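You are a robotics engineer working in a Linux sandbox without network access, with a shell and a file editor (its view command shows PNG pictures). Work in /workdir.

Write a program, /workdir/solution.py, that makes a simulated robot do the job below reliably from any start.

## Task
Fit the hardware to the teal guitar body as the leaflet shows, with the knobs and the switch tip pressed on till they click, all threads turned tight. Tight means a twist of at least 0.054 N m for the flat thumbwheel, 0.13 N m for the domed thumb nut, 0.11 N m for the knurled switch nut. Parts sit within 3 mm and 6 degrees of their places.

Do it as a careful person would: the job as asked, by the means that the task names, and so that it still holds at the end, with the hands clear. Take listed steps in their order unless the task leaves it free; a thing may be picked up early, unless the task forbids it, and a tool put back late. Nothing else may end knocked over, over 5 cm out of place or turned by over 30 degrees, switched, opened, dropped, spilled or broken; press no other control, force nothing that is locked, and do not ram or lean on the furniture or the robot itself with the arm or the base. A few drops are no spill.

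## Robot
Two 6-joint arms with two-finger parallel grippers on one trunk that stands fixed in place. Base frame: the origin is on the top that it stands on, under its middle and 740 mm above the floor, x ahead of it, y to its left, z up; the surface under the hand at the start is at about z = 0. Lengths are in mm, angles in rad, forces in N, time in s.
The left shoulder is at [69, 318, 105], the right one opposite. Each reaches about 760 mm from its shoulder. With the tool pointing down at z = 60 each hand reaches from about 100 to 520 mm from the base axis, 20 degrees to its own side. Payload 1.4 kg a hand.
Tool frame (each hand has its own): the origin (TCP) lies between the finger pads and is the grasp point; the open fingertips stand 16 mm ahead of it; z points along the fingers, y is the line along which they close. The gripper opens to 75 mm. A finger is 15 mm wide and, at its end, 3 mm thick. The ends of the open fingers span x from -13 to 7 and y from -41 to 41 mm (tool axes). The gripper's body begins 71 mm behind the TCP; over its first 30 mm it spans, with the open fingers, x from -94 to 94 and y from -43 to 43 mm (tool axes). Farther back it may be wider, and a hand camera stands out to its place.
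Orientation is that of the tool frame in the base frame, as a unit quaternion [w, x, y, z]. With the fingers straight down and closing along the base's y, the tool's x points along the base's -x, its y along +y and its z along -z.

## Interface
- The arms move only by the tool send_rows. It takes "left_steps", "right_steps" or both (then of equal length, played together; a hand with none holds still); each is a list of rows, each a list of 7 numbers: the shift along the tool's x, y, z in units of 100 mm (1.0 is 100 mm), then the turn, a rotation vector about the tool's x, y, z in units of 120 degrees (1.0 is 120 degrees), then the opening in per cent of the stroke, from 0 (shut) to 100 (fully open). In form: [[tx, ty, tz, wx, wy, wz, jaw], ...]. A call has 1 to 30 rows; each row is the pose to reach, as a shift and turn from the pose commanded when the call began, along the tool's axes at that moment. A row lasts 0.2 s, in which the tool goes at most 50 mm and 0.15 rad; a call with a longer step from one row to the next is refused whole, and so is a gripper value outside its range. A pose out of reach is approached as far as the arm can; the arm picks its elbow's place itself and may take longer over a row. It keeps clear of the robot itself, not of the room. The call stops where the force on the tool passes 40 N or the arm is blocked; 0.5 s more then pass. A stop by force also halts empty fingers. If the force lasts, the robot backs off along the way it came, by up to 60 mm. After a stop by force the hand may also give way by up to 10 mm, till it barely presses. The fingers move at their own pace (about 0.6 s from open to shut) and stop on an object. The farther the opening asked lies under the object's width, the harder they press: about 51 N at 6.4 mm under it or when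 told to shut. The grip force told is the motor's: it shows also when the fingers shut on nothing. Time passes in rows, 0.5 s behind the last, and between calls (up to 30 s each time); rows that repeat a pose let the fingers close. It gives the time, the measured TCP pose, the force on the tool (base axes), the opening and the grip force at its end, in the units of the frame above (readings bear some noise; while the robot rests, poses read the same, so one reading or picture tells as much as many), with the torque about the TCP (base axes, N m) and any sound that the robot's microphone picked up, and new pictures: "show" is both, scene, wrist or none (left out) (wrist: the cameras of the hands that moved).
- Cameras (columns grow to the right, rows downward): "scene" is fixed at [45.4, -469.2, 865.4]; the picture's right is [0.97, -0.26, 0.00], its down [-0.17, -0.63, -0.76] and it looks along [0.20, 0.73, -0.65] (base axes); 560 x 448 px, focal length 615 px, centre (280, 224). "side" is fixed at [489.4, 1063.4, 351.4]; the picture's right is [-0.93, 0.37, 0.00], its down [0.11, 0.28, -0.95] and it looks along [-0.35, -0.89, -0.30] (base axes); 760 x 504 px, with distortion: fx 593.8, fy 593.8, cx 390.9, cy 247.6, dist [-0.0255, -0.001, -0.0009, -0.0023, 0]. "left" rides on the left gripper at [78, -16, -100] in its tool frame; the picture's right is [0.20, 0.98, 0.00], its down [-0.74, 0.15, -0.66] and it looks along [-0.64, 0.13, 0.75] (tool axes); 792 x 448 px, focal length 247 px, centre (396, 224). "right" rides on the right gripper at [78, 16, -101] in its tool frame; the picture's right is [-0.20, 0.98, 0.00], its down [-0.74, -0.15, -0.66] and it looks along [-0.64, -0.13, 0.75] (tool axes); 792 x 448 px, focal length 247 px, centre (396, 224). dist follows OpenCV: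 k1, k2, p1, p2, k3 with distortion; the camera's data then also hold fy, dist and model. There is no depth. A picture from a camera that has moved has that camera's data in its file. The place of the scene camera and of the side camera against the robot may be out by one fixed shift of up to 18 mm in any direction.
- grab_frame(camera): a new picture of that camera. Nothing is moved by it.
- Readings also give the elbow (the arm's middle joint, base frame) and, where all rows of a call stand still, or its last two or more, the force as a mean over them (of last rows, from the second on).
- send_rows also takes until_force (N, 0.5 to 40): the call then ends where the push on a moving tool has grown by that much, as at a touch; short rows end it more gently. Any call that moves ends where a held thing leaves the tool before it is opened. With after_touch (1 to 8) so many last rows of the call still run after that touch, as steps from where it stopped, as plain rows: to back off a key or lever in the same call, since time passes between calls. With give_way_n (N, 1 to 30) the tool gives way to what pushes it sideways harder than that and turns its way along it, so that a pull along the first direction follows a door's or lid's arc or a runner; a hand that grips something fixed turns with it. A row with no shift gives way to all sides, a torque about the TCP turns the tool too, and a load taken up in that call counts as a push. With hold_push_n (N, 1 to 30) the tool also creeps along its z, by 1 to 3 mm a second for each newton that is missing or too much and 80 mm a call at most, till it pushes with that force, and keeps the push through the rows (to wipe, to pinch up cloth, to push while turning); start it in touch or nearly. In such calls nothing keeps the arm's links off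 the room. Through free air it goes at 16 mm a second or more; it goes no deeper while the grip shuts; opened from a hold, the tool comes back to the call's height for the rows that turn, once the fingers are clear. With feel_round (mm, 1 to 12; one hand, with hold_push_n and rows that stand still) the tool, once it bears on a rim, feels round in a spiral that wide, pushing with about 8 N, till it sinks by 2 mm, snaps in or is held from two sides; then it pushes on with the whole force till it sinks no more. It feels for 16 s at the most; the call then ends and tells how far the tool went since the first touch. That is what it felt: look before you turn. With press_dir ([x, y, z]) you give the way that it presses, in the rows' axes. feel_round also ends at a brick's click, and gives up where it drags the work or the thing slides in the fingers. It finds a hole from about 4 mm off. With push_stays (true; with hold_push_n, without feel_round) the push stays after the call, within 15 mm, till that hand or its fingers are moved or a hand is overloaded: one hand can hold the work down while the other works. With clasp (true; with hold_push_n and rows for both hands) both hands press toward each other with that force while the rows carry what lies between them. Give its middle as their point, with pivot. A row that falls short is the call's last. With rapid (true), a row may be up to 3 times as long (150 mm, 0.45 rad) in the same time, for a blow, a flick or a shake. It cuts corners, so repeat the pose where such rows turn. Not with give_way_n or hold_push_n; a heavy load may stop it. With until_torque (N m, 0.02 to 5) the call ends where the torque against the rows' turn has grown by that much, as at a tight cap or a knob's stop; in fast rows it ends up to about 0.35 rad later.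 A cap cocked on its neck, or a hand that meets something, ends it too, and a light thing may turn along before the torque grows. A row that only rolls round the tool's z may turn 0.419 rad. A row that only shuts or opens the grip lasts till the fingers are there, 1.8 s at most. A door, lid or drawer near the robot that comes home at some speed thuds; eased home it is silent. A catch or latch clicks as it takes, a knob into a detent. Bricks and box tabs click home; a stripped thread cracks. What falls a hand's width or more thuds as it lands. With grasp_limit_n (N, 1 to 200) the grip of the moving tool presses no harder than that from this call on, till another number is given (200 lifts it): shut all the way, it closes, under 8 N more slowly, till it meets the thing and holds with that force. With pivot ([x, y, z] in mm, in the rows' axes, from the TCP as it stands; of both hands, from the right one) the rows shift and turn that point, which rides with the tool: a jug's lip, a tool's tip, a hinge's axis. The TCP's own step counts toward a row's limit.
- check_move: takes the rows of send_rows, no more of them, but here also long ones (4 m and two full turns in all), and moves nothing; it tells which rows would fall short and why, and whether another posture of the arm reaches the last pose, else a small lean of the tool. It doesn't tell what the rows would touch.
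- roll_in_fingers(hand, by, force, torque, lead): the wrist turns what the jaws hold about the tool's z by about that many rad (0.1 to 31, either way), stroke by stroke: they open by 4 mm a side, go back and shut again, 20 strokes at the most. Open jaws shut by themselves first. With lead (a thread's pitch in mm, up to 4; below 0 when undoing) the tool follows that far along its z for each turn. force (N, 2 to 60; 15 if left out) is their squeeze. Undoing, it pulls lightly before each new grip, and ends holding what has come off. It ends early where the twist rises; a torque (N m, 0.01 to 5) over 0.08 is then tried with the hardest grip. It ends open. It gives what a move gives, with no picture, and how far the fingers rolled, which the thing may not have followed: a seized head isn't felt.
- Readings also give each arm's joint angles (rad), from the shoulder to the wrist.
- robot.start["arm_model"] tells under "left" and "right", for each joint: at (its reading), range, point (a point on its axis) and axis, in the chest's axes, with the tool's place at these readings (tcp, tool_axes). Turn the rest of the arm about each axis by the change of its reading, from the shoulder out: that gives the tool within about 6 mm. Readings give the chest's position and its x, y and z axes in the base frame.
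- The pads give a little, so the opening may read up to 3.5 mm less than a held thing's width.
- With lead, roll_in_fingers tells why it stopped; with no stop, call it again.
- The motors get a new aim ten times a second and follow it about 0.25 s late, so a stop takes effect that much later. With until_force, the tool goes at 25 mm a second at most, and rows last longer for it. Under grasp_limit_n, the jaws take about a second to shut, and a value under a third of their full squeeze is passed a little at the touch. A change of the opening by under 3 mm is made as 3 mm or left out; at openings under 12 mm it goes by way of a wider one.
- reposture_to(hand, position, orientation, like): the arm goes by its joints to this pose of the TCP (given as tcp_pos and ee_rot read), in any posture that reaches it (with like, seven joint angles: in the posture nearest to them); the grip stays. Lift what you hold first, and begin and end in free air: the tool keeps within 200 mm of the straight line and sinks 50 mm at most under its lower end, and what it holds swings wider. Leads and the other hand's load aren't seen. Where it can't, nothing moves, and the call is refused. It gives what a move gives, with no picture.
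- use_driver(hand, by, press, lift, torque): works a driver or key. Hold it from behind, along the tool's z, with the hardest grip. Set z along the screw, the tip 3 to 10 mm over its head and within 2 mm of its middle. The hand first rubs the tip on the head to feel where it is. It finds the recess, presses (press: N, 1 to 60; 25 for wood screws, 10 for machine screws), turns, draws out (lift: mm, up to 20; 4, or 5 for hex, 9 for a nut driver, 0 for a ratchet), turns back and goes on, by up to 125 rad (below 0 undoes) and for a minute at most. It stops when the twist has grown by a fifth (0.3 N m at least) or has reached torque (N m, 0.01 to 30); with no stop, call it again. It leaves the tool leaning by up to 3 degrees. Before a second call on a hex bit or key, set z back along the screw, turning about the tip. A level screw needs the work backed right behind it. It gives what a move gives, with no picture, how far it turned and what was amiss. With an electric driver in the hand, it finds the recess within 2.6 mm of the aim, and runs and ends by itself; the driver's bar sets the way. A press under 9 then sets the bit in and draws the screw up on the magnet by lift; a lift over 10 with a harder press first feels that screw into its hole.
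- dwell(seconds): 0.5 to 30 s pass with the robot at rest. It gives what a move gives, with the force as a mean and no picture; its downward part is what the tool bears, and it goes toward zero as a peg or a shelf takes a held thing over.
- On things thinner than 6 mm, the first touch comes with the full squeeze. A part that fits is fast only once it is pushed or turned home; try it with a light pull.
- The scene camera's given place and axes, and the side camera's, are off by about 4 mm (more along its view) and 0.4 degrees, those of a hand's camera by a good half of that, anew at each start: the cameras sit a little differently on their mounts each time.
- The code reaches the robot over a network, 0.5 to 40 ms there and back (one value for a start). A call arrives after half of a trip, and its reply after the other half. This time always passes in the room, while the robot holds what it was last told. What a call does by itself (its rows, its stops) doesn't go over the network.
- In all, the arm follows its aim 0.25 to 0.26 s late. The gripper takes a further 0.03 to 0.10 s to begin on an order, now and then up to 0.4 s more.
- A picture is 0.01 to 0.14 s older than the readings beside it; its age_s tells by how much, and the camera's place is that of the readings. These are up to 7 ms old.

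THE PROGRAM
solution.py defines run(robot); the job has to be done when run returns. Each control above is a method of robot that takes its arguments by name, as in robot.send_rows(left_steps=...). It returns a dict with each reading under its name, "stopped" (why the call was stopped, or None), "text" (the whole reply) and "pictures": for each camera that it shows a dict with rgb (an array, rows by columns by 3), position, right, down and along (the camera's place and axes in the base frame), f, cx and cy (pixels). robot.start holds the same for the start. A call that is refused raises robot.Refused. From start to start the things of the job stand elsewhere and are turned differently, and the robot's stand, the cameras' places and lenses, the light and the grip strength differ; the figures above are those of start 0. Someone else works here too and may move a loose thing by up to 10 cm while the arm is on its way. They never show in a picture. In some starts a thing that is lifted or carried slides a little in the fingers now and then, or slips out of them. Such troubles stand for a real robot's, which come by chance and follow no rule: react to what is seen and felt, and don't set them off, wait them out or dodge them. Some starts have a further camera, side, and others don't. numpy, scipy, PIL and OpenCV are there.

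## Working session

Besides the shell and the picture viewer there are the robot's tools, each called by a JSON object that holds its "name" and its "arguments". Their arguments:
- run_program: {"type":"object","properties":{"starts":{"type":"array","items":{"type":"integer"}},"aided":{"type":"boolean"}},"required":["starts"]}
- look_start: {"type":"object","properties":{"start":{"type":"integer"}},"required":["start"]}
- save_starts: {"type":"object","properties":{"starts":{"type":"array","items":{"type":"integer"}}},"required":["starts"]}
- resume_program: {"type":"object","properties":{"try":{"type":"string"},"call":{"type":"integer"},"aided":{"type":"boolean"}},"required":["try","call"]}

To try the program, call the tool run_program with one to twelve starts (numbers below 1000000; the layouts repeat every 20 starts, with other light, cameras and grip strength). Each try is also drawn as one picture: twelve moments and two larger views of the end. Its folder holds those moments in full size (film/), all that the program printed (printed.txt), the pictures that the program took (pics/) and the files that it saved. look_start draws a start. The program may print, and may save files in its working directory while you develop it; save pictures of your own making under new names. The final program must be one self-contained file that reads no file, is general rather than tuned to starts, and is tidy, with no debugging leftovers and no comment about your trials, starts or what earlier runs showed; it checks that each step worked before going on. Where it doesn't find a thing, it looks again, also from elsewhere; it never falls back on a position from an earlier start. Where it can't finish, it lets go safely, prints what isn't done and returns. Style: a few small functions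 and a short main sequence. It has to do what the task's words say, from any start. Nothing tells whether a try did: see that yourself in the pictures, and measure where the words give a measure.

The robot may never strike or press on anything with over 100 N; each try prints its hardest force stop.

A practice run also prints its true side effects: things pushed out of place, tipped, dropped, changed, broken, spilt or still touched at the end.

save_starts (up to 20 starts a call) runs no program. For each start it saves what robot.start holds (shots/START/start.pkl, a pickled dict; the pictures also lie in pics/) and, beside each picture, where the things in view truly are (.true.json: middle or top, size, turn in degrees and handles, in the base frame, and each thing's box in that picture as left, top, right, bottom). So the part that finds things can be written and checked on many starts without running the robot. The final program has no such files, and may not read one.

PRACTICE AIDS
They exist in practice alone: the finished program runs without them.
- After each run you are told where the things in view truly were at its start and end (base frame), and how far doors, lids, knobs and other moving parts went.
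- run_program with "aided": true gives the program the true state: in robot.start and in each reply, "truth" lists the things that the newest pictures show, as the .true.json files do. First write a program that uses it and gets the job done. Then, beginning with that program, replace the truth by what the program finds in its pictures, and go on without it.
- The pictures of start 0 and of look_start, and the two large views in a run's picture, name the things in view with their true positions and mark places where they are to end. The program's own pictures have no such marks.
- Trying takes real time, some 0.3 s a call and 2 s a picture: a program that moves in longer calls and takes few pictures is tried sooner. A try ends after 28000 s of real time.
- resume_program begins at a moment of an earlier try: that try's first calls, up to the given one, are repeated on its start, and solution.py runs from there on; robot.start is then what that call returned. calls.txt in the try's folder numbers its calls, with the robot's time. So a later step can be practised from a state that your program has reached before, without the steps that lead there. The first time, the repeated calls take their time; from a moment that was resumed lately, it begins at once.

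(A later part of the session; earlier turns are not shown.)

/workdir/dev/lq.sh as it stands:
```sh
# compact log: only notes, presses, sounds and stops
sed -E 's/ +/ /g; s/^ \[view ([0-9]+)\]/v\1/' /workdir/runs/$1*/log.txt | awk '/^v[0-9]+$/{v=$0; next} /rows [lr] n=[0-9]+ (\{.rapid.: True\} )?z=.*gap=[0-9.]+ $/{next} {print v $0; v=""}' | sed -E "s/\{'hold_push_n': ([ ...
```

{"name": "run_program", "arguments": {"starts": [212,213,214,215,216,217,218,219,231,222,227,228]}}

```text
start 212: the program ran to its end; ended at 2074 s after 1667 calls; force stops 0; side effects: none; picture: runs/050_start212/film.png
truly, at the start (base frame, mm): open black pickup middle [150.0, 45.0, 13.0], turned -4.0 degrees; cream pickup ring middle [384.0, 128.0, 4.0], turned -7.0 degrees; covered gold pickup middle [252.0, 134.0, 13.0], turned 1.0 degrees; cream pickup ring middle [463.0, 147.0, 4.0], turned 7.0 degrees; saddle bridge middle [481.0, 265.0, 7.0], turned 27.0 degrees; tailpiece middle [548.0, 297.0, 7.0], turned -10.0 degrees; jack plate middle [384.0, 293.0, 9.0], turned -96.0 degrees; cream switch washer middle [331.0, 233.0, 2.0], turned -94.0 degrees; flat thumbwheel middle [233.0, 321.0, 3.0], turned -100.0 degrees; domed thumb nut middle [157.0, 312.0, 7.0], turned -118.0 degrees; flat thumbwheel middle [115.0, 171.0, 3.0], turned -82.0 degrees; domed thumb nut middle [176.0, 231.0, 7.0], turned -114.0 degrees; black knob middle [335.0, 341.0, 8.0], turned -76.0 degrees; black knob middle [381.0, 222.0, 8.0], turned -95.0 degrees; orange knob middle [271.0, 274.0, 8.0], turned -96.0 degrees; orange knob middle [197.0, 129.0, 8.0], turned -79.0 degrees
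truly, at the end (base frame, mm): open black pickup middle [345.0, -211.0, 42.0], turned -90.0 degrees; cream pickup ring middle [347.0, -135.0, 47.0], turned 90.0 degrees; covered gold pickup middle [346.0, -134.0, 42.0], turned -90.0 degrees; cream pickup ring middle [346.0, -211.0, 47.0], turned 90.0 degrees; saddle bridge middle [345.0, -89.0, 58.0], turned 89.0 degrees; tailpiece middle [346.0, -46.0, 50.0], turned -90.0 degrees; jack plate middle [268.0, -167.0, 40.0], turned -91.0 degrees; cream switch washer middle [417.0, -225.0, 45.0], turned 117.0 degrees; flat thumbwheel middle [308.0, -89.0, 48.0], turned 149.0 degrees; domed thumb nut middle [386.0, -47.0, 63.0], turned -46.0 degrees; flat thumbwheel middle [382.0, -89.0, 48.0], turned 71.0 degrees; domed thumb nut middle [304.0, -47.0, 63.0], turned -176.0 degrees; black knob middle [335.0, 341.0, 8.0], turned -76.0 degrees; black knob middle [381.0, 222.0, 8.0], turned -95.0 degrees; orange knob middle [235.0, -109.0, 52.0], turned -50.0 degrees; orange knob middle [265.0, -78.0, 51.0], turned 176.0 degrees
Stopped because the orange knob is not home. Not fitted: orange knob, black knob, black knob

start 213: the program ran to its end; ended at 2226 s after 7927 calls; force stops 0; side effects: none; picture: runs/050_start213/film.png
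truly, at the start (base frame, mm): open black pickup middle [148.0, 227.0, 13.0], turned 12.0 degrees; cream pickup ring middle [377.0, 322.0, 4.0], turned -11.0 degrees; covered gold pickup middle [261.0, 321.0, 13.0], turned 0.0 degrees; cream pickup ring middle [474.0, 318.0, 4.0], turned -1.0 degrees; saddle bridge middle [476.0, 449.0, 7.0], turned -19.0 degrees; tailpiece middle [591.0, 473.0, 7.0], turned 10.0 degrees; jack plate middle [369.0, 520.0, 9.0], turned -85.0 degrees; cream switch washer middle [301.0, 425.0, 2.0], turned -92.0 degrees; flat thumbwheel middle [147.0, 397.0, 3.0], turned -101.0 degrees; domed thumb nut middle [261.0, 511.0, 7.0], turned -60.0 degrees; flat thumbwheel middle [178.0, 471.0, 3.0], turned -75.0 degrees; domed thumb nut middle [313.0, 367.0, 7.0], turned -75.0 degrees; black knob middle [423.0, 522.0, 8.0], turned -119.0 degrees; black knob middle [310.0, 503.0, 8.0], turned -104.0 degrees; orange knob middle [171.0, 319.0, 8.0], turned -87.0 degrees; orange knob middle [240.0, 419.0, 8.0], turned -100.0 degrees
truly, at the end (base frame, mm): open black pickup middle [344.0, -11.0, 42.0], turned -90.0 degrees; cream pickup ring middle [344.0, 65.0, 47.0], turned -89.0 degrees; covered gold pickup middle [344.0, 66.0, 42.0], turned -90.0 degrees; cream pickup ring middle [344.0, -11.0, 47.0], turned 90.0 degrees; saddle bridge middle [344.0, 112.0, 58.0], turned -90.0 degrees; tailpiece middle [344.0, 154.0, 50.0], turned 90.0 degrees; jack plate middle [266.0, 33.0, 40.0], turned 89.0 degrees; cream switch washer middle [417.0, -24.0, 45.0], turned -52.0 degrees; flat thumbwheel middle [308.0, 111.0, 48.0], turned 60.0 degrees; domed thumb nut middle [304.0, 153.0, 63.0], turned -124.0 degrees; flat thumbwheel middle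 [382.0, 111.0, 48.0], turned 120.0 degrees; domed thumb nut middle [386.0, 153.0, 63.0], turned -111.0 degrees; black knob middle [263.0, 187.0, 52.0], turned 57.0 degrees; black knob middle [229.0, 149.0, 52.0], turned 116.0 degrees; orange knob middle [265.0, 123.0, 52.0], turned 81.0 degrees; orange knob middle [235.0, 91.0, 52.0], turned 87.0 degrees

start 214: the program ran to its end; ended at 1574 s after 1273 calls; force stops 0; side effects: none; picture: runs/050_start214/film.png
truly, at the start (base frame, mm): open black pickup middle [125.0, 68.0, 13.0], turned -8.0 degrees; cream pickup ring middle [377.0, 118.0, 4.0], turned 5.0 degrees; covered gold pickup middle [230.0, 135.0, 13.0], turned -18.0 degrees; cream pickup ring middle [451.0, 132.0, 4.0], turned 2.0 degrees; saddle bridge middle [499.0, 271.0, 7.0], turned 5.0 degrees; tailpiece middle [598.0, 269.0, 7.0], turned -5.0 degrees; jack plate middle [431.0, 321.0, 9.0], turned -65.0 degrees; cream switch washer middle [293.0, 205.0, 2.0], turned -87.0 degrees; flat thumbwheel middle [262.0, 267.0, 3.0], turned -88.0 degrees; domed thumb nut middle [358.0, 323.0, 7.0], turned -91.0 degrees; flat thumbwheel middle [214.0, 316.0, 3.0], turned -59.0 degrees; domed thumb nut middle [311.0, 143.0, 7.0], turned -121.0 degrees; black knob middle [264.0, 312.0, 8.0], turned -80.0 degrees; black knob middle [339.0, 270.0, 8.0], turned -53.0 degrees; orange knob middle [115.0, 153.0, 8.0], turned -57.0 degrees; orange knob middle [169.0, 227.0, 8.0], turned -77.0 degrees
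truly, at the end (base frame, mm): open black pickup middle [345.0, -211.0, 42.0], turned -90.0 degrees; cream pickup ring middle [346.0, -135.0, 47.0], turned -90.0 degrees; covered gold pickup middle [345.0, -134.0, 42.0], turned -90.0 degrees; cream pickup ring middle [345.0, -211.0, 47.0], turned -90.0 degrees; saddle bridge middle [344.0, -88.0, 58.0], turned -90.0 degrees; tailpiece middle [346.0, -47.0, 50.0], turned -90.0 degrees; jack plate middle [267.0, -167.0, 40.0], turned -91.0 degrees; cream switch washer middle [417.0, -224.0, 45.0], turned 140.0 degrees; flat thumbwheel middle [308.0, -89.0, 48.0], turned 10.0 degrees; domed thumb nut middle [304.0, -47.0, 63.0], turned -121.0 degrees; flat thumbwheel middle [382.0, -89.0, 48.0], turned 146.0 degrees; domed thumb nut middle [386.0, -47.0, 63.0], turned 100.0 degrees; black knob middle [229.0, -51.0, 52.0], turned -57.0 degrees; black knob middle [263.0, -13.0, 52.0], turned -11.0 degrees; orange knob middle [235.0, -109.0, 52.0], turned 26.0 degrees; orange knob middle [265.0, -77.0, 52.0], turned 121.0 degrees

start 215: the program ran to its end; ended at 1466 s after 1823 calls; force stops 0; side effects: none; picture: runs/050_start215/film.png
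truly, at the start (base frame, mm): open black pickup middle [216.0, 445.0, 13.0], turned -5.0 degrees; cream pickup ring middle [380.0, 416.0, 4.0], turned -1.0 degrees; covered gold pickup middle [311.0, 434.0, 13.0], turned 8.0 degrees; cream pickup ring middle [459.0, 418.0, 4.0], turned -17.0 degrees; saddle bridge middle [422.0, 577.0, 7.0], turned 8.0 degrees; tailpiece middle [483.0, 598.0, 7.0], turned 28.0 degrees; jack plate middle [377.0, 621.0, 9.0], turned -90.0 degrees; cream switch washer middle [290.0, 536.0, 2.0], turned -86.0 degrees; flat thumbwheel middle [150.0, 646.0, 3.0], turned -87.0 degrees; domed thumb nut middle [274.0, 629.0, 7.0], turned -90.0 degrees; flat thumbwheel middle [272.0, 586.0, 3.0], turned -79.0 degrees; domed thumb nut middle [160.0, 566.0, 7.0], turned -104.0 degrees; black knob middle [376.0, 558.0, 8.0], turned -112.0 degrees; black knob middle [321.0, 591.0, 8.0], turned -115.0 degrees; orange knob middle [114.0, 424.0, 8.0], turned -118.0 degrees; orange knob middle [242.0, 527.0, 8.0], turned -108.0 degrees
truly, at the end (base frame, mm): open black pickup middle [345.0, 89.0, 42.0], turned -90.0 degrees; cream pickup ring middle [346.0, 88.0, 47.0], turned -90.0 degrees; covered gold pickup middle [346.0, 165.0, 42.0], turned -90.0 degrees; cream pickup ring middle [346.0, 165.0, 47.0], turned -90.0 degrees; saddle bridge middle [346.0, 211.0, 58.0], turned -90.0 degrees; tailpiece middle [346.0, 253.0, 50.0], turned -90.0 degrees; jack plate middle [267.0, 134.0, 40.0], turned -91.0 degrees; cream switch washer middle [417.0, 75.0, 45.0], turned -13.0 degrees; flat thumbwheel middle [382.0, 211.0, 48.0], turned -69.0 degrees; domed thumb nut middle [304.0, 253.0, 63.0], turned -98.0 degrees; flat thumbwheel middle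 [308.0, 211.0, 48.0], turned -24.0 degrees; domed thumb nut middle [386.0, 253.0, 63.0], turned 176.0 degrees; black knob middle [263.0, 287.0, 52.0], turned -162.0 degrees; black knob middle [229.0, 249.0, 52.0], turned -180.0 degrees; orange knob middle [235.0, 191.0, 52.0], turned -168.0 degrees; orange knob middle [265.0, 223.0, 52.0], turned -160.0 degrees

start 216: the program ran to its end; ended at 1238 s after 1005 calls; force stops 0; side effects: none; picture: runs/050_start216/film.png
truly, at the start (base frame, mm): open black pickup middle [218.0, 329.0, 13.0], turned -23.0 degrees; cream pickup ring middle [392.0, 322.0, 4.0], turned 1.0 degrees; covered gold pickup middle [303.0, 325.0, 13.0], turned -16.0 degrees; cream pickup ring middle [467.0, 317.0, 4.0], turned 16.0 degrees; saddle bridge middle [474.0, 466.0, 7.0], turned -12.0 degrees; tailpiece middle [527.0, 496.0, 7.0], turned 14.0 degrees; jack plate middle [426.0, 514.0, 9.0], turned -97.0 degrees; cream switch washer middle [336.0, 430.0, 2.0], turned -96.0 degrees; flat thumbwheel middle [157.0, 445.0, 3.0], turned -118.0 degrees; domed thumb nut middle [265.0, 543.0, 7.0], turned -84.0 degrees; flat thumbwheel middle [82.0, 440.0, 3.0], turned -118.0 degrees; domed thumb nut middle [397.0, 455.0, 7.0], turned -65.0 degrees; black knob middle [187.0, 503.0, 8.0], turned -119.0 degrees; black knob middle [264.0, 493.0, 8.0], turned -55.0 degrees; orange knob middle [225.0, 409.0, 8.0], turned -84.0 degrees; orange knob middle [273.0, 428.0, 8.0], turned -60.0 degrees
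truly, at the end (base frame, mm): open black pickup middle [345.0, -11.0, 42.0], turned -90.0 degrees; cream pickup ring middle [345.0, 64.0, 47.0], turned -90.0 degrees; covered gold pickup middle [345.0, 64.0, 42.0], turned -90.0 degrees; cream pickup ring middle [345.0, -11.0, 47.0], turned 90.0 degrees; saddle bridge middle [346.0, 111.0, 58.0], turned -90.0 degrees; tailpiece middle [345.0, 152.0, 50.0], turned -90.0 degrees; jack plate middle [267.0, 32.0, 40.0], turned 89.0 degrees; cream switch washer middle [417.0, -25.0, 45.0], turned 92.0 degrees; flat thumbwheel middle [309.0, 111.0, 48.0], turned -95.0 degrees; domed thumb nut middle [387.0, 153.0, 63.0], turned -149.0 degrees; flat thumbwheel middle [383.0, 111.0, 48.0], turned -146.0 degrees; domed thumb nut middle [305.0, 153.0, 63.0], turned -90.0 degrees; black knob middle [264.0, 187.0, 52.0], turned -141.0 degrees; black knob middle [230.0, 149.0, 52.0], turned -93.0 degrees; orange knob middle [235.0, 91.0, 52.0], turned -59.0 degrees; orange knob middle [266.0, 123.0, 52.0], turned -34.0 degrees

start 217: the program ran to its end; ended at 1650 s after 1318 calls; force stops 0; side effects: none; picture: runs/050_start217/film.png
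truly, at the start (base frame, mm): open black pickup middle [128.0, 97.0, 13.0], turned -5.0 degrees; cream pickup ring middle [309.0, 99.0, 4.0], turned 4.0 degrees; covered gold pickup middle [230.0, 125.0, 13.0], turned -8.0 degrees; cream pickup ring middle [447.0, 155.0, 4.0], turned -16.0 degrees; saddle bridge middle [434.0, 275.0, 7.0], turned 1.0 degrees; tailpiece middle [490.0, 293.0, 7.0], turned -9.0 degrees; jack plate middle [377.0, 310.0, 9.0], turned -85.0 degrees; cream switch washer middle [348.0, 228.0, 2.0], turned -90.0 degrees; flat thumbwheel middle [244.0, 313.0, 3.0], turned -93.0 degrees; domed thumb nut middle [173.0, 260.0, 7.0], turned -83.0 degrees; flat thumbwheel middle [223.0, 271.0, 3.0], turned -107.0 degrees; domed thumb nut middle [180.0, 297.0, 7.0], turned -88.0 degrees; black knob middle [312.0, 333.0, 8.0], turned -86.0 degrees; black knob middle [329.0, 283.0, 8.0], turned -83.0 degrees; orange knob middle [140.0, 212.0, 8.0], turned -93.0 degrees; orange knob middle [201.0, 213.0, 8.0], turned -106.0 degrees
truly, at the end (base frame, mm): open black pickup middle [344.0, -211.0, 42.0], turned -90.0 degrees; cream pickup ring middle [345.0, -136.0, 47.0], turned 90.0 degrees; covered gold pickup middle [344.0, -135.0, 42.0], turned 90.0 degrees; cream pickup ring middle [344.0, -211.0, 47.0], turned 90.0 degrees; saddle bridge middle [344.0, -89.0, 58.0], turned -90.0 degrees; tailpiece middle [345.0, -48.0, 50.0], turned -90.0 degrees; jack plate middle [266.0, -167.0, 40.0], turned -91.0 degrees; cream switch washer middle [417.0, -225.0, 45.0], turned -63.0 degrees; flat thumbwheel middle [382.0, -89.0, 48.0], turned 33.0 degrees; domed thumb nut middle [386.0, -47.0, 63.0], turned -89.0 degrees; flat thumbwheel middle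 [308.0, -89.0, 48.0], turned 37.0 degrees; domed thumb nut middle [304.0, -47.0, 63.0], turned 13.0 degrees; black knob middle [263.0, -13.0, 52.0], turned -50.0 degrees; black knob middle [229.0, -51.0, 52.0], turned 116.0 degrees; orange knob middle [265.0, -77.0, 52.0], turned -42.0 degrees; orange knob middle [235.0, -109.0, 52.0], turned 95.0 degrees

start 218: the program ran to its end; ended at 1752 s after 1393 calls; force stops 0; side effects: none; picture: runs/050_start218/film.png
truly, at the start (base frame, mm): open black pickup middle [153.0, 98.0, 13.0], turned -22.0 degrees; cream pickup ring middle [364.0, 135.0, 4.0], turned -12.0 degrees; covered gold pickup middle [274.0, 125.0, 13.0], turned 14.0 degrees; cream pickup ring middle [467.0, 132.0, 4.0], turned 5.0 degrees; saddle bridge middle [475.0, 293.0, 7.0], turned 24.0 degrees; tailpiece middle [555.0, 258.0, 7.0], turned -27.0 degrees; jack plate middle [399.0, 295.0, 9.0], turned -92.0 degrees; cream switch washer middle [333.0, 230.0, 2.0], turned -80.0 degrees; flat thumbwheel middle [262.0, 297.0, 3.0], turned -99.0 degrees; domed thumb nut middle [160.0, 304.0, 7.0], turned -86.0 degrees; flat thumbwheel middle [209.0, 277.0, 3.0], turned -100.0 degrees; domed thumb nut middle [156.0, 167.0, 7.0], turned -87.0 degrees; black knob middle [291.0, 344.0, 8.0], turned -76.0 degrees; black knob middle [331.0, 282.0, 8.0], turned -102.0 degrees; orange knob middle [89.0, 158.0, 8.0], turned -108.0 degrees; orange knob middle [234.0, 214.0, 8.0], turned -63.0 degrees
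truly, at the end (base frame, mm): open black pickup middle [345.0, -211.0, 42.0], turned -90.0 degrees; cream pickup ring middle [345.0, -135.0, 47.0], turned -90.0 degrees; covered gold pickup middle [345.0, -135.0, 42.0], turned -90.0 degrees; cream pickup ring middle [346.0, -210.0, 47.0], turned -90.0 degrees; saddle bridge middle [346.0, -89.0, 58.0], turned -90.0 degrees; tailpiece middle [345.0, -48.0, 50.0], turned 90.0 degrees; jack plate middle [267.0, -167.0, 40.0], turned -91.0 degrees; cream switch washer middle [417.0, -225.0, 45.0], turned 16.0 degrees; flat thumbwheel middle [382.0, -89.0, 48.0], turned -176.0 degrees; domed thumb nut middle [304.0, -47.0, 63.0], turned -137.0 degrees; flat thumbwheel middle [308.0, -89.0, 48.0], turned -134.0 degrees; domed thumb nut middle [386.0, -47.0, 63.0], turned -57.0 degrees; black knob middle [291.0, 344.0, 8.0], turned -76.0 degrees; black knob middle [331.0, 282.0, 8.0], turned -102.0 degrees; orange knob middle [89.0, 158.0, 8.0], turned -108.0 degrees; orange knob middle [236.0, -109.0, 51.0], turned 21.0 degrees
Stopped because the orange knob is not home. Not fitted: orange knob, orange knob, black knob, black knob

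start 219: the program ran to its end; ended at 1216 s after 991 calls; force stops 0; side effects: none; picture: runs/050_start219/film.png
truly, at the start (base frame, mm): open black pickup middle [174.0, 426.0, 13.0], turned -31.0 degrees; cream pickup ring middle [382.0, 417.0, 4.0], turned 13.0 degrees; covered gold pickup middle [289.0, 400.0, 13.0], turned -13.0 degrees; cream pickup ring middle [462.0, 393.0, 4.0], turned -1.0 degrees; saddle bridge middle [416.0, 561.0, 7.0], turned 2.0 degrees; tailpiece middle [503.0, 580.0, 7.0], turned -32.0 degrees; jack plate middle [375.0, 605.0, 9.0], turned -92.0 degrees; cream switch washer middle [308.0, 496.0, 2.0], turned -77.0 degrees; flat thumbwheel middle [118.0, 630.0, 3.0], turned -74.0 degrees; domed thumb nut middle [175.0, 586.0, 7.0], turned -99.0 degrees; flat thumbwheel middle [230.0, 619.0, 3.0], turned -61.0 degrees; domed thumb nut middle [136.0, 562.0, 7.0], turned -110.0 degrees; black knob middle [262.0, 562.0, 8.0], turned -88.0 degrees; black knob middle [313.0, 582.0, 8.0], turned -73.0 degrees; orange knob middle [189.0, 528.0, 8.0], turned -111.0 degrees; orange knob middle [238.0, 478.0, 8.0], turned -81.0 degrees
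truly, at the end (base frame, mm): open black pickup middle [344.0, 89.0, 42.0], turned -90.0 degrees; cream pickup ring middle [345.0, 165.0, 47.0], turned -90.0 degrees; covered gold pickup middle [345.0, 166.0, 42.0], turned -90.0 degrees; cream pickup ring middle [345.0, 89.0, 47.0], turned -90.0 degrees; saddle bridge middle [346.0, 211.0, 58.0], turned -91.0 degrees; tailpiece middle [344.0, 254.0, 50.0], turned -90.0 degrees; jack plate middle [267.0, 133.0, 40.0], turned 89.0 degrees; cream switch washer middle [417.0, 76.0, 45.0], turned 114.0 degrees; flat thumbwheel middle [382.0, 211.0, 48.0], turned 102.0 degrees; domed thumb nut middle [304.0, 253.0, 63.0], turned -168.0 degrees; flat thumbwheel middle [308.0, 211.0, 48.0], turned 130.0 degrees; domed thumb nut middle [386.0, 253.0, 63.0], turned 165.0 degrees; black knob middle [229.0, 249.0, 52.0], turned -132.0 degrees; black knob middle [263.0, 287.0, 52.0], turned -126.0 degrees; orange knob middle [265.0, 223.0, 52.0], turned 129.0 degrees; orange knob middle [235.0, 191.0, 52.0], turned 180.0 degrees

start 231: the program ran to its end; ended at 1245 s after 1050 calls; force stops 0; side effects: none; picture: runs/050_start231/film.png
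truly, at the start (base frame, mm): open black pickup middle [213.0, 333.0, 13.0], turned 26.0 degrees; cream pickup ring middle [377.0, 315.0, 4.0], turned -13.0 degrees; covered gold pickup middle [297.0, 314.0, 13.0], turned 6.0 degrees; cream pickup ring middle [466.0, 359.0, 4.0], turned 4.0 degrees; saddle bridge middle [479.0, 500.0, 7.0], turned -24.0 degrees; tailpiece middle [543.0, 452.0, 7.0], turned -6.0 degrees; jack plate middle [392.0, 505.0, 9.0], turned -75.0 degrees; cream switch washer middle [347.0, 434.0, 2.0], turned -85.0 degrees; flat thumbwheel middle [169.0, 519.0, 3.0], turned -117.0 degrees; domed thumb nut middle [272.0, 524.0, 7.0], turned -111.0 degrees; flat thumbwheel middle [231.0, 464.0, 3.0], turned -73.0 degrees; domed thumb nut middle [174.0, 439.0, 7.0], turned -95.0 degrees; black knob middle [272.0, 485.0, 8.0], turned -88.0 degrees; black knob middle [320.0, 504.0, 8.0], turned -113.0 degrees; orange knob middle [114.0, 403.0, 8.0], turned -106.0 degrees; orange knob middle [280.0, 434.0, 8.0], turned -102.0 degrees
truly, at the end (base frame, mm): open black pickup middle [345.0, -12.0, 42.0], turned 90.0 degrees; cream pickup ring middle [346.0, 64.0, 47.0], turned -90.0 degrees; covered gold pickup middle [345.0, 65.0, 42.0], turned 90.0 degrees; cream pickup ring middle [345.0, -12.0, 47.0], turned -90.0 degrees; saddle bridge middle [346.0, 110.0, 58.0], turned -90.0 degrees; tailpiece middle [346.0, 152.0, 50.0], turned -90.0 degrees; jack plate middle [267.0, 32.0, 40.0], turned 89.0 degrees; cream switch washer middle [417.0, -24.0, 45.0], turned -28.0 degrees; flat thumbwheel middle [382.0, 111.0, 48.0], turned -104.0 degrees; domed thumb nut middle [386.0, 153.0, 64.0], turned -179.0 degrees; flat thumbwheel middle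 [308.0, 111.0, 48.0], turned -34.0 degrees; domed thumb nut middle [304.0, 153.0, 63.0], turned -152.0 degrees; black knob middle [263.0, 187.0, 52.0], turned -132.0 degrees; black knob middle [229.0, 149.0, 52.0], turned 169.0 degrees; orange knob middle [265.0, 123.0, 52.0], turned -69.0 degrees; orange knob middle [235.0, 91.0, 52.0], turned -88.0 degrees

start 222: the program ran to its end; ended at 1529 s after 1311 calls; force stops 0; side effects: none; picture: runs/050_start222/film.png
truly, at the start (base frame, mm): open black pickup middle [107.0, 16.0, 13.0], turned 7.0 degrees; cream pickup ring middle [360.0, 103.0, 4.0], turned 8.0 degrees; covered gold pickup middle [171.0, 132.0, 13.0], turned 35.0 degrees; cream pickup ring middle [467.0, 128.0, 4.0], turned 1.0 degrees; saddle bridge middle [428.0, 312.0, 7.0], turned -10.0 degrees; tailpiece middle [489.0, 291.0, 7.0], turned 19.0 degrees; jack plate middle [369.0, 322.0, 9.0], turned -94.0 degrees; cream switch washer middle [249.0, 95.0, 2.0], turned -99.0 degrees; flat thumbwheel middle [256.0, 293.0, 3.0], turned -124.0 degrees; domed thumb nut middle [173.0, 299.0, 7.0], turned -105.0 degrees; flat thumbwheel middle [128.0, 264.0, 3.0], turned -80.0 degrees; domed thumb nut middle [269.0, 152.0, 7.0], turned -103.0 degrees; black knob middle [378.0, 225.0, 8.0], turned -60.0 degrees; black knob middle [304.0, 303.0, 8.0], turned -90.0 degrees; orange knob middle [125.0, 217.0, 8.0], turned -110.0 degrees; orange knob middle [235.0, 237.0, 8.0], turned -86.0 degrees
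truly, at the end (base frame, mm): open black pickup middle [346.0, -211.0, 42.0], turned 90.0 degrees; cream pickup ring middle [345.0, -135.0, 47.0], turned -90.0 degrees; covered gold pickup middle [345.0, -135.0, 42.0], turned -90.0 degrees; cream pickup ring middle [347.0, -211.0, 47.0], turned -90.0 degrees; saddle bridge middle [346.0, -89.0, 58.0], turned -90.0 degrees; tailpiece middle [346.0, -47.0, 50.0], turned -90.0 degrees; jack plate middle [268.0, -166.0, 40.0], turned -91.0 degrees; cream switch washer middle [417.0, -224.0, 45.0], turned 105.0 degrees; flat thumbwheel middle [308.0, -89.0, 48.0], turned -66.0 degrees; domed thumb nut middle [304.0, -47.0, 63.0], turned -155.0 degrees; flat thumbwheel middle [382.0, -89.0, 48.0], turned -134.0 degrees; domed thumb nut middle [386.0, -47.0, 63.0], turned -39.0 degrees; black knob middle [263.0, -13.0, 52.0], turned 159.0 degrees; black knob middle [229.0, -51.0, 52.0], turned 106.0 degrees; orange knob middle [265.0, -77.0, 52.0], turned 94.0 degrees; orange knob middle [235.0, -109.0, 52.0], turned 110.0 degrees

start 227: the program ran to its end; ended at 1940 s after 1519 calls; force stops 0; side effects: none; picture: runs/050_start227/film.png
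truly, at the start (base frame, mm): open black pickup middle [119.0, 60.0, 13.0], turned -32.0 degrees; cream pickup ring middle [383.0, 137.0, 4.0], turned 7.0 degrees; covered gold pickup middle [255.0, 149.0, 13.0], turned -24.0 degrees; cream pickup ring middle [462.0, 114.0, 4.0], turned 2.0 degrees; saddle bridge middle [482.0, 302.0, 7.0], turned -30.0 degrees; tailpiece middle [569.0, 272.0, 7.0], turned 11.0 degrees; jack plate middle [390.0, 272.0, 9.0], turned -87.0 degrees; cream switch washer middle [328.0, 217.0, 2.0], turned -90.0 degrees; flat thumbwheel middle [253.0, 331.0, 3.0], turned -107.0 degrees; domed thumb nut middle [168.0, 255.0, 7.0], turned -61.0 degrees; flat thumbwheel middle [202.0, 299.0, 3.0], turned -114.0 degrees; domed thumb nut middle [325.0, 159.0, 7.0], turned -80.0 degrees; black knob middle [248.0, 282.0, 8.0], turned -88.0 degrees; black knob middle [313.0, 270.0, 8.0], turned -74.0 degrees; orange knob middle [84.0, 152.0, 8.0], turned -88.0 degrees; orange knob middle [218.0, 227.0, 8.0], turned -96.0 degrees
truly, at the end (base frame, mm): open black pickup middle [344.0, -212.0, 42.0], turned -90.0 degrees; cream pickup ring middle [344.0, -135.0, 47.0], turned -90.0 degrees; covered gold pickup middle [344.0, -136.0, 42.0], turned 90.0 degrees; cream pickup ring middle [344.0, -212.0, 47.0], turned -90.0 degrees; saddle bridge middle [344.0, -89.0, 58.0], turned 89.0 degrees; tailpiece middle [344.0, -48.0, 50.0], turned 90.0 degrees; jack plate middle [267.0, -167.0, 40.0], turned -91.0 degrees; cream switch washer middle [416.0, -226.0, 45.0], turned 31.0 degrees; flat thumbwheel middle [382.0, -89.0, 48.0], turned 133.0 degrees; domed thumb nut middle [304.0, -47.0, 63.0], turned 159.0 degrees; flat thumbwheel middle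 [308.0, -89.0, 48.0], turned -50.0 degrees; domed thumb nut middle [386.0, -47.0, 63.0], turned 5.0 degrees; black knob middle [229.0, -51.0, 52.0], turned 113.0 degrees; black knob middle [263.0, -13.0, 52.0], turned 130.0 degrees; orange knob middle [265.0, -77.0, 52.0], turned 151.0 degrees; orange knob middle [235.0, -109.0, 52.0], turned -27.0 degrees
Stopped because the black knob is not home. Not fitted: black knob

start 228: the program ran to its end; ended at 1333 s after 1241 calls; force stops 0; side effects: none; picture: runs/050_start228/film.png
truly, at the start (base frame, mm): open black pickup middle [143.0, 205.0, 13.0], turned -3.0 degrees; cream pickup ring middle [354.0, 305.0, 4.0], turned 15.0 degrees; covered gold pickup middle [258.0, 329.0, 13.0], turned 18.0 degrees; cream pickup ring middle [443.0, 316.0, 4.0], turned -22.0 degrees; saddle bridge middle [449.0, 461.0, 7.0], turned -30.0 degrees; tailpiece middle [525.0, 463.0, 7.0], turned 6.0 degrees; jack plate middle [375.0, 499.0, 9.0], turned -82.0 degrees; cream switch washer middle [207.0, 442.0, 2.0], turned -106.0 degrees; flat thumbwheel middle [199.0, 515.0, 3.0], turned -82.0 degrees; domed thumb nut middle [258.0, 517.0, 7.0], turned -88.0 degrees; flat thumbwheel middle [147.0, 434.0, 3.0], turned -83.0 degrees; domed thumb nut middle [270.0, 476.0, 7.0], turned -83.0 degrees; black knob middle [302.0, 520.0, 8.0], turned -82.0 degrees; black knob middle [330.0, 469.0, 8.0], turned -91.0 degrees; orange knob middle [99.0, 410.0, 8.0], turned -62.0 degrees; orange knob middle [178.0, 347.0, 8.0], turned -63.0 degrees
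truly, at the end (base frame, mm): open black pickup middle [346.0, -11.0, 42.0], turned 89.0 degrees; cream pickup ring middle [345.0, 64.0, 47.0], turned 90.0 degrees; covered gold pickup middle [345.0, 65.0, 42.0], turned 90.0 degrees; cream pickup ring middle [346.0, -11.0, 47.0], turned -90.0 degrees; saddle bridge middle [346.0, 111.0, 58.0], turned -90.0 degrees; tailpiece middle [346.0, 153.0, 50.0], turned 90.0 degrees; jack plate middle [268.0, 32.0, 40.0], turned 89.0 degrees; cream switch washer middle [418.0, -25.0, 45.0], turned -89.0 degrees; flat thumbwheel middle [383.0, 111.0, 48.0], turned -53.0 degrees; domed thumb nut middle [387.0, 153.0, 63.0], turned 180.0 degrees; flat thumbwheel middle [309.0, 111.0, 48.0], turned -93.0 degrees; domed thumb nut middle [305.0, 153.0, 63.0], turned -128.0 degrees; black knob middle [264.0, 187.0, 52.0], turned -158.0 degrees; black knob middle [230.0, 149.0, 52.0], turned -135.0 degrees; orange knob middle [266.0, 123.0, 52.0], turned 112.0 degrees; orange knob middle [236.0, 91.0, 52.0], turned -71.0 degrees
```

```bash
cd /workdir/dev; for s in 212 213 214 215 216 217 218 219 231 222 227 228; do echo "=== $s"; bash sm.sh 050_start$s | grep -E "\[|dropped|moved|thud|crack|noland|BODY|Error|Lost" | cut -c1-520; done
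```

```text
=== 212
493:788 11 switch tip r0 v193 dropped [] [508 the switch tip is no longer where it was] r0 . v199 dropped [] [513 a pose is out of reach] r0 v205 dropped [] [517 the switch tip is no longer where it was] r0 v228 dropped [] [538 the switch tip is no longer where it was] r0 v234 dropped [] [542 the switch tip is no longer where it was] r0 v240 dropped [] [546 the switch tip is no longer where it was] r0 . AT(1.3 -0.5 27.9) AT(0.2 0.8 24.6) snap sits 0.69@16.9 
792:1352 15 orange knob l0 . AT(0.7 -0.2 7.4) sits 0.95@1.1 [829 the orange knob is not home] l0 snap sits 0.97@0.4 sits 0.96@1.2 [854 the orange knob is not home] l0 sits 0.97@0.6 sits 0.96@1.2 [879 the orange knob is not home] l0 sits 0.97@0.1 sits 0.96@1.2 [904 the orange knob is not home] l0 sits 0.97@0.4 sits 0.95@1.3 [929 the orange knob is not home] l0 sits 0.96@0.5 sits 0.96@1.1 [954 the orange knob is not home] l0 sits 0.97@0.4 sits 0.97@1.1 [979 the orange knob is not home] l0 sits 0.96@0.6 sits 0.96@1.3 
=== 213
129:196 3 washer r0 . v66 dropped [(0, 327.0, 417.0, 1.0, 0.96), (0, 326.0, 419.0, 1.0, 0.96), (0, 326.0, 418.0, 1.0, 0.96 [137 the fingers missed the washer] r0 . . AT(-0.1 0.9 5.7) sits 0.87@1.9 
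475:713 11 switch tip r0 [480 the switch tip is out of reach] r0 [502 the switch tip is out of reach] r0 v189 dropped [] [505 the switch tip is no longer where it was] r0 [521 the switch tip is out of reach] r0 v212 dropped [] [524 the switch tip is no longer where it was] r0 [544 the switch tip is out of reach] r0 moved15,10 v235 dropped [] [549 a pose is out of reach] r0 v241 dropped [] [553 the switch tip is no longer where it was] r0 . . AT(0.1 0.8 24.4) snap sits 0.67@15.7 
=== 214
=== 215
40:64 0 jack plate l0 . AT(-0.2 -0.7 0.1) AT(-0.1 -0.8 0.1) AT(-0.0 -0.3 0.0) AT(-0.5 -1.0 -0.2) AT(-0.1 -0.8 -0.1) AT(-0.4 0.7 -0.5) AT(0.2 -0.6 -0.2) AT(-0.3 -0.7 -0.1) AT(-0.6 -0.4 -0.2) AT(-0.4 -0.7 -0.3) AT(0.8 -0.2 -0.4) AT(-0.1 -0.5 -0.6) [150 the jack plate does not go on] l0 . AT(-0.8 -1.6 0.8) AT(-0.4 -0.3 0.8) AT(-0.4 -0.1 0.5) AT(0.5 0.4 -7.9) sits 0.97@-12.6 
278:363 4 thumbwheel l0 . v119 dropped [(0, 260.0, 589.0, 3.0, 0.94), (0, 260.0, 589.0, 3.0, 0.94), (0, 259.0, 591.0, 3.0, 0.9 [284 the thumbwheel is no longer where it was] l0 . AT(-0.3 -0.4 19.5) tight@1084 sits 0.75@2.1 
=== 216
475:646 12 domed nut l0 v167 dropped [(0, 426.0, 361.0, -0.0, 0.8), (0, 426.0, 361.0, 0.0, 0.8), (0, 427.0, 360.0, 0.0, 0.8) [478 the domed nut is no longer where it was] l0 . AT(-0.2 0.1 21.0) pull(20.13>20.18) tight@2064 sits 0.76@15.3 
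=== 217
201:314 4 thumbwheel r0 v89 dropped [(0, 290.0, 204.0, -0.0, 0.93), (0, 290.0, 202.0, 0.0, 0.93)] [206 the thumbwheel is no longer where it was] r0 . . AT(1.7 0.9 23.6) AT(0.4 -0.5 22.9) AT(-0.6 0.4 15.3) tight@1085 sits 0.67@3.0 
=== 218
683:1079 14 orange knob l0 . AT(-0.4 0.1 6.9) sits 0.96@0.6 [718 the orange knob is not home] l0 snap sits 0.98@0.9 sits 0.98@0.8 [743 the orange knob is not home] l0 sits 0.96@0.8 sits 0.98@0.9 [767 the orange knob is not home] l0 sits 0.96@0.9 sits 0.98@0.7 [791 the orange knob is not home] l0 sits 0.96@0.7 sits 0.98@0.7 [815 the orange knob is not home] l0 sits 0.97@0.8 sits 0.98@0.8 [839 the orange knob is not home] l0 sits 0.96@0.9 sits 0.98@0.8 [863 the orange knob is not home] l0 sits 0.97@0.8 sits 0.98@0.9 
=== 219
106:147 2 black pickup l0 . [118 the black pickup slid in the fingers] l0 . AT(-0.1 -0.0 -8.4) sits 0.85@-13.6 
274:365 6 ring l0 v106 dropped [(0, 325.0, 460.0, 4.0, 0.93), (0, 327.0, 460.0, 4.0, 0.93), (0, 327.0, 459.0, 5.0, 0.9 [277 the ring is no longer where it was] l0 . AT(-0.3 0.4 2.5) sits 0.95@0.8 
=== 231
=== 222
=== 227
479:798 11 switch tip r0 moved3,10 AT(-0.7 1.6 22.4) snap sits 0.94@17.3 
772:1188 17 black knob l0 . BODY [791 the body is not seen clearly] l0 . AT(-0.3 -1.7 12.5) AT(0.0 -0.3 5.8) snap BODY [833 the body is not seen clearly] l0 sits 0.95@2.5 sits 0.93@1.2 [857 the black knob is not home] l0 sits 0.93@2.5 sits 0.91@1.5 [881 the black knob is not home] l0 sits 0.93@2.5 sits 0.93@1.6 [905 the black knob is not home] l0 sits 0.94@2.5 sits 0.92@1.8 [929 the black knob is not home] l0 sits 0.94@2.5 sits 0.90@1.4 [953 the black knob is not home] l0 sits 0.94@2.6 sits 0.91@1.2 [977 the black 
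=== 228
```

```bash
cd /workdir/dev; L=../runs/050_start218/log.txt; n=$(grep -n "CHECKPOINT.* 14 orange knob held" $L | head -1 | cut -d: -f1); sed -n "$n,\$p" $L | grep -v "view\|held \[" | sed -n 14,100p | cut -c1-230
```

```text
  #1105 t=1395.0 rows l n=4 {'hold_push_n': 4} z=66.1 Fz=0.9 gap=23.0 
    body [ 340.6  -140.13   44.47    0.13    0.11   -1.  ] edges 146 sup 0.90
    AT [0. 0.] [-0.42  0.11  6.86]
  #1107 t=1396.2 rows l n=3 {'hold_push_n': 5} z=61.4 Fz=3.9 gap=23.0 
    at [ 0.25 -0.34  1.71]
  #1108 t=1397.9 rows l n=6 {'hold_push_n': 9} z=60.9 Fz=5.8 gap=23.0 
    at 46.37647566733566 [ 1.7 -0.8  5.8]
  #1109 t=1399.6 rows l n=6 {'hold_push_n': 15} z=59.8 Fz=11.9 gap=23.0 
    at 45.24930241981814 [ 2.   0.3 11.9]
  #1110 t=1401.3 rows l n=6 {'hold_push_n': 22} z=58.8 Fz=18.2 gap=23.0 
    at 44.72981502595103 [ 0.9  2.8 18.2]
  #1111 t=1403.0 rows l n=6 {'hold_push_n': 30} z=56.9 Fz=25.8 gap=23.0 
    at 42.691840313750035 [-0.8  5.  25.8]
  #1112 t=1404.8 rows l n=6 {'hold_push_n': 30} z=54.5 Fz=28.9 gap=23.0 
    at 40.0037339796202 [ 0.5  4.2 28.9]
  #1113 t=1406.1 rows l n=4  z=50.6 Fz=29.8 gap=23.0 
  #1114 t=1407.2 rows l n=3 {'hold_push_n': 2} z=57.4 Fz=18.8 gap=23.0 
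  #1115 t=1408.1 rows l n=1  z=57.9 Fz=19.9 gap=33.0 
  #1116 t=1408.9 rows l n=1  z=59.1 Fz=7.3 gap=33.0 
    body [ 341.05 -140.02   43.11    0.35    0.03   -1.05] edges 159 sup 0.86
    sits [[ 0.96  0.96  0.64  0.18  0.12  0.25]
 [ 0.36  0.58  5.04 10.32 11.47 13.85]]
TROUBLE the orange knob is not home
    arm left 0
  #1118 t=1410.2 rows l n=2  z=96.5 Fz=-1.0 gap=33.0 heard: snap
  #1119 t=1411.2 rows l n=2  z=122.4 Fz=-3.0 gap=33.0 
    body [ 342.44 -139.19   45.54    0.16   -0.14   -0.89] edges 259 sup 0.94
    sits [[ 0.97  0.98  0.74  0.6   0.3   0.21]
 [ 0.6   0.89  5.79  6.98 11.05 15.52]]
  #1121 t=1415.1 rows l n=15  z=126.5 Fz=0.8 gap=0.0 
    body [ 341.76 -139.61   44.98   -0.11    0.07   -0.92] edges 236 sup 0.75
  #1123 t=1416.2 rows l n=1  z=117.5 Fz=1.4 gap=0.0 
  #1124 t=1417.1 rows l n=2  z=104.6 Fz=1.2 gap=0.0 
  #1125 t=1418.5 rows l n=4  z=99.2 Fz=0.5 gap=0.0 
    body [ 343.5  -138.34   45.37   -0.13    0.02   -0.68] edges 229 sup 0.73
  #1127 t=1419.9 rows l n=4  z=94.6 Fz=0.9 gap=0.0 
    body [ 343.22 -138.78   45.65   -0.13   -0.01   -0.81] edges 240 sup 0.73
  #1129 t=1421.1 rows l n=3  z=90.7 Fz=-0.4 gap=0.0 
    off [ 0.56 -0.49 -0.1  -0.02 -0.15 -0.12]
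  #1130 t=1423.4 rows l n=9 {'hold_push_n': 8} z=76.5 Fz=6.6 gap=0.0 
  #1131 t=1425.2 rows l n=6 {'hold_push_n': 9} z=76.0 Fz=7.0 gap=0.0 
    at 61.98616515621035 [ 0.7 -1.7  7. ]
  #1132 t=1426.9 rows l n=6 {'hold_push_n': 15} z=75.0 Fz=9.9 gap=0.0 
    at 61.20740459834796 [-2.1  3.2  9.9]
  #1133 t=1428.6 rows l n=6 {'hold_push_n': 22} z=74.0 Fz=18.5 gap=0.0 
    at 60.656682103613825 [-0.9  2.5 18.5]
  #1134 t=1430.3 rows l n=6 {'hold_push_n': 30} z=73.1 Fz=24.6 gap=0.0 
    at 59.41525635219076 [-2.6  4.4 24.6]
  #1135 t=1432.0 rows l n=6 {'hold_push_n': 30} z=68.7 Fz=27.9 gap=0.0 
    at 54.95175645793264 [-3.4  6.6 27.9]
  #1136 t=1433.3 rows l n=4  z=67.0 Fz=28.9 gap=0.0 
  #1137 t=1434.5 rows l n=3 {'hold_push_n': 2} z=73.3 Fz=21.6 gap=0.0 
  #1138 t=1435.2 rows l n=1  z=73.3 Fz=20.5 gap=0.0 
  #1139 t=1436.0 rows l n=1  z=75.1 Fz=6.8 gap=0.0 
    body [ 342.08 -139.05   43.31    0.11    0.11   -0.76] edges 283 sup 0.80
    sits [[ 0.98  0.98  0.44  0.28  0.29  0.27]
 [ 0.67  0.79  4.91  8.46 11.67 11.99]]
TROUBLE the orange knob is not home
  #1141 t=1437.1 rows l n=1  z=75.0 Fz=8.8 gap=10.1 
  #1142 t=1437.8 rows l n=1  z=80.3 Fz=0.2 gap=10.1 
    arm left 0
  #1143 t=1438.8 rows l n=1  z=115.2 Fz=-2.6 gap=10.1 
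  #1144 t=1442.3 rows l n=15  z=122.4 Fz=-1.0 gap=10.1 
    body [ 343.9  -138.02   44.46    0.23   -0.14   -0.66] edges 273 sup 0.93
    sits [[ 0.96  0.96  0.75  0.57  0.28  0.23]
 [ 0.55  0.83  5.49  7.11 10.93 15.37]]
  #1146 t=1446.3 rows l n=15  z=126.2 Fz=-2.8 gap=0.0 
    body [ 343.28 -138.41   44.7     0.04   -0.04   -0.77] edges 235 sup 0.75
  #1148 t=1447.3 rows l n=1  z=117.7 Fz=0.7 gap=0.0 
  #1149 t=1448.2 rows l n=2  z=103.4 Fz=-0.9 gap=0.0 
  #1150 t=1449.5 rows l n=4  z=99.9 Fz=1.5 gap=0.0 
    body [ 343.53 -138.72   45.75   -0.16   -0.03   -0.79] edges 231 sup 0.73
  #1152 t=1451.1 rows l n=4  z=93.4 Fz=2.3 gap=0.0 
    body [ 342.16 -139.37   45.43   -0.11   -0.04   -0.94] edges 237 sup 0.73
  #1154 t=1452.4 rows l n=3  z=90.4 Fz=0.4 gap=0.0 
    off [0.02 0.53 0.33 0.   0.2  0.18]
  #1155 t=1454.7 rows l n=9 {'hold_push_n': 8} z=76.4 Fz=4.9 gap=0.0 
  #1156 t=1456.4 rows l n=6 {'hold_push_n': 9} z=76.0 Fz=7.9 gap=0.0 
    at 62.397521125276484 [ 0.  -1.   7.9]
  #1157 t=1458.1 rows l n=6 {'hold_push_n': 15} z=75.2 Fz=13.3 gap=0.0 
    at 61.4158156616502 [ 0.6 -1.9 13.3]
  #1158 t=1459.8 rows l n=6 {'hold_push_n': 22} z=74.2 Fz=18.3 gap=0.0 
    at 60.223924290500285 [-0.3 -0.4 18.3]
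  #1159 t=1461.6 rows l n=6 {'hold_push_n': 30} z=73.0 Fz=24.6 gap=0.0 
    at 59.26960391338137 [-2.7  4.7 24.6]
  #1160 t=1463.3 rows l n=6 {'hold_push_n': 30} z=68.9 Fz=27.0 gap=0.0 
    at 55.8065611856579 [-2.4  6.2 27. ]
```

```bash
cd /workdir/dev; sed -n 805,832p /tmp/050_start212.txt | cut -c1-150; echo; sed -n 780,840p /tmp/050_start227.txt | grep -v "held" | cut -c1-150
```

```text
v327 body [ 333.53 -134.68 46.86 -0.41 -0.42 0.43] edges 270 sup 0.81
 held [-1.21 0.27 -0.07] [-1.06 0.26 -0.07 -0. -0.37 -0. ] like 0.96 sup 0.97
 off [-0.21 0.18 0.66 -0.08 0.23 -0.37]
 #1378 t=1705.1 rows l n=4 push4 z=74.3 Fz=-0.5 gap=22.3 
v328 body [ 332.65 -134.64 45.39 -0.19 -0.26 0.35] edges 249 sup 0.79
 AT [0. 0.] [ 0.74 -0.22 7.43]
 #1380 t=1706.3 rows l n=3 push5 z=69.7 Fz=2.5 gap=22.3 
 at [ 0.16 -1.09 3.45]
 #1381 t=1707.4 rows l n=3 push5 z=69.4 Fz=6.3 gap=22.3 
 at [ 0.23 -1.28 2.96]
 #1382 t=1709.1 rows l n=6 push9 z=69.3 Fz=7.3 gap=22.3 
 at 47.255348822781784 [ 0.5 -2.2 7.3]
 #1383 t=1710.9 rows l n=6 push15 z=68.1 Fz=13.6 gap=22.2 
 at 46.63272929521507 [-0.9 -1.7 13.6]
 #1384 t=1712.6 rows l n=6 push22 z=67.0 Fz=16.5 gap=22.2 
 at 45.27300680005106 [-3.9 2.7 16.5]
 #1385 t=1714.3 rows l n=6 push30 z=65.0 Fz=25.2 gap=22.3 
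 at 43.57897848568084 [-3.8 2.8 25.2]
 #1386 t=1716.0 rows l n=6 push30 z=61.2 Fz=26.6 gap=22.3 
 at 39.13858673588575 [-7.1 6.5 26.6]
 #1388 t=1718.4 rows l n=3 push2 z=65.4 Fz=19.4 gap=22.3 
v329 body [ 332.45 -134.61 43.19 0.2 0.09 0.37] edges 254 sup 0.78
 sits [[ 0.95 0.95 0.46 0.29 0.24 0.33]
 [ 0.95 1.12 5.59 8.98 10.98 15.2 ]]
TROUBLE the orange knob is not home
 arm left 0
 #1392 t=1721.4 rows l n=2 z=112.6 Fz=-1.2 gap=32.2 heard: snap
v330 body [ 334.48 -135.28 44.52 0.06 -0.4 0.26] edges 174 sup 0.85

 ease 0.3183180302769617 204
v246 body [ 352.3 -136.57 45.71 0.01 -0.12 -0.23] edges 204 sup 0.69
v247 body [ 351.24 -138.4 45.43 -0.21 0.05 -0.21] edges 108 sup 0.54
v248 body [ 352.37 -138.1 46.17 -0.11 0.02 -0.1 ] edges 112 sup 0.61
 off [ 0.26 -0.56 -1.2 -0.2 0.21 0.28]
 #1213 t=1561.6 rows l n=4 push4 z=62.0 Fz=0.9 gap=22.4 
v249 body [ 352.01 -137.51 44.11 -0.22 0.49 -0.03] edges 71 sup 0.46
 BODY [ 21.31 -82.47 45.49 0.57 0.86 -12.79] edges 8 sup 0.22
TROUBLE the body is not seen clearly
 #1221 t=1571.8 rows l n=6 push5 z=15.9 Fz=4.3 gap=22.4 
 set down [290.94 138.62 1.94 -0.1 -0.6 -29.94]
 arm left 0
v250 spot [289.03 140.18 1.95 0.03 -0. -29.91] score 0.87 moved [-1.91 1.56] 0
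 #1234 t=1584.0 rows l n=5 push3 z=16.3 Fz=3.7 gap=37.4 
v251 part [289.71 139.64 1.54 0. 0. -29.94] like 0.87
 landed True [-1.45 0.44]
 ease 0.3234510964528372 204
v253 body [ 351.96 -136.62 45.11 0.11 -0.08 -0.29] edges 201 sup 0.67
v254 body [ 351.9 -138.01 44.82 0.03 0.06 -0.15] edges 113 sup 0.57
v255 body [ 351.8 -138.03 45.45 0.01 -0.01 -0.24] edges 103 sup 0.59
 off [ 1.33 0.72 0.19 0.02 -0. 0.18]
 #1249 t=1599.7 rows l n=4 push4 z=71.8 Fz=3.6 gap=22.4 
v256 body [ 352.17 -137.28 45.17 0.06 0.06 -0.14] edges 102 sup 0.59
 AT [0. 0.] [-0.32 -1.74 12.46]
v257 body [ 351.42 -138.23 45.43 -0.1 0.14 -0.2 ] edges 113 sup 0.55
v258 body [ 350.88 -138.36 44.94 -0.14 0.05 -0.18] edges 95 sup 0.53
 off [-0.37 1.37 1.66 0.43 0.08 0.12]
 #1258 t=1607.4 rows l n=4 push4 z=64.6 Fz=0.0 gap=22.4 
v259 body [ 351.92 -138. 45. -0.27 0.39 -0.12] edges 84 sup 0.51
 AT [0. 0.] [ 0.04 -0.33 5.82]
 #1260 t=1608.7 rows l n=3 push5 z=61.9 Fz=4.2 gap=22.4 
 at [ 0.35 -0.08 2.96]
 #1261 t=1610.5 rows l n=6 push9 z=61.6 Fz=8.8 gap=22.4 
 at 47.544501897937415 [-0.2 -2.5 8.8]
 #1262 t=1612.2 rows l n=6 push15 z=60.6 Fz=11.5 gap=22.4 
 at 46.68075453512573 [-2.4 2.2 11.5]
 #1263 t=1613.9 rows l n=6 push22 z=59.5 Fz=18.4 gap=22.4 
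 at 45.889873089375364 [-2.8 1.8 18.4]
 #1264 t=1615.7 rows l n=6 push30 z=57.9 Fz=27.3 gap=22.4 heard: snap
 at 44.84601079003469 [-3.3 -0.4 27.3]
 #1265 t=1616.8 rows l n=3 push2 z=58.8 Fz=13.9 gap=22.4 
v260 body [ 353. -137.45 44.78 0.02 0.21 0.03] edges 70 sup 0.46
 BODY [ 23.47 -66.54 47.07 -2.21 4.19 -11.99] edges 11 sup 0.32
TROUBLE the body is not seen clearly
 arm left 0
v261 body [ 353.32 -136.25 44.54 0.42 0.01 0.07] edges 159 sup 0.92
 sits [[ 0.94 0.94 0.95 0.56 0.23 0.25]
 [ 1.93 2.23 2.54 6.93 12.77 14.77]]
v262 body [ 352.82 -135.95 45.02 -0.07 -0.06 -0.18] edges 149 sup 0.91
v263 body [ 352.43 -137.41 45.59 -0.01 -0.15 -0.05] edges 143 sup 0.80
v264 body [ 352.25 -137.08 45.83 -0.07 -0.16 0.01] edges 139 sup 0.79
```

```bash
cd /workdir/dev; for s in 212 213; do grep -a "switch tip \[" ../runs/050_start$s/log.txt; done; sed -n 493,556p /tmp/050_start212.txt | grep -v "cpu" | cut -c1-150; echo;  sed -n 475,566p /tmp/050_start213.txt | grep -v "cpu" | cut -c1-150; grep -h "switch tip \[" ../runs/0{48,50}_*/log.txt | awk '{print $NF}' | sort -n | tr '\n' ' ' | sed -E 's/(\.[0-9]{2})[0-9]*/\1/g'
```

```text
switch tip [107.71 194.05  -0.04   0.     0.   -34.97] 0.8274228537292901
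CHECKPOINT 788 11 switch tip 
 arm right 0
v193 dropped []
TROUBLE the switch tip is no longer where it was
 arm right 0
v194 spot [233.91 520.85 -3.05 0. 0. -0.08] score 0.51 moved [6. 3.63] 89.63308618195052
v199 dropped []
TROUBLE a pose is out of reach
 arm right 0
v205 dropped []
TROUBLE the switch tip is no longer where it was
 arm right 0
v228 dropped []
TROUBLE the switch tip is no longer where it was
 arm right 0
v234 dropped []
TROUBLE the switch tip is no longer where it was
 arm right 0
v240 dropped []
TROUBLE the switch tip is no longer where it was
 arm right 0

CHECKPOINT 713 11 switch tip 
 arm right 0
TROUBLE the switch tip is out of reach
 arm right 0
TROUBLE the switch tip is out of reach
 arm right 0
v189 dropped []
TROUBLE the switch tip is no longer where it was
 arm right 0
TROUBLE the switch tip is out of reach
 arm right 0
v212 dropped []
TROUBLE the switch tip is no longer where it was
 arm right 0
TROUBLE the switch tip is out of reach
 arm right 0
v230 spot [153.36 649.56 1.26 0. -0. 91.84] score 0.54 moved [15.16 9.92] -85.57872223169286
v235 dropped []
TROUBLE a pose is out of reach
 arm right 0
v241 dropped []
TROUBLE the switch tip is no longer where it was
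 arm right 0
0.69 0.73 0.73 0.74 0.76 0.76 0.78 0.80 0.81 0.82 0.85 0.86 0.87 0.88 0.89 0.92 0.93 0.93 0.94 0.94 0.95 0.96 0.97 
```

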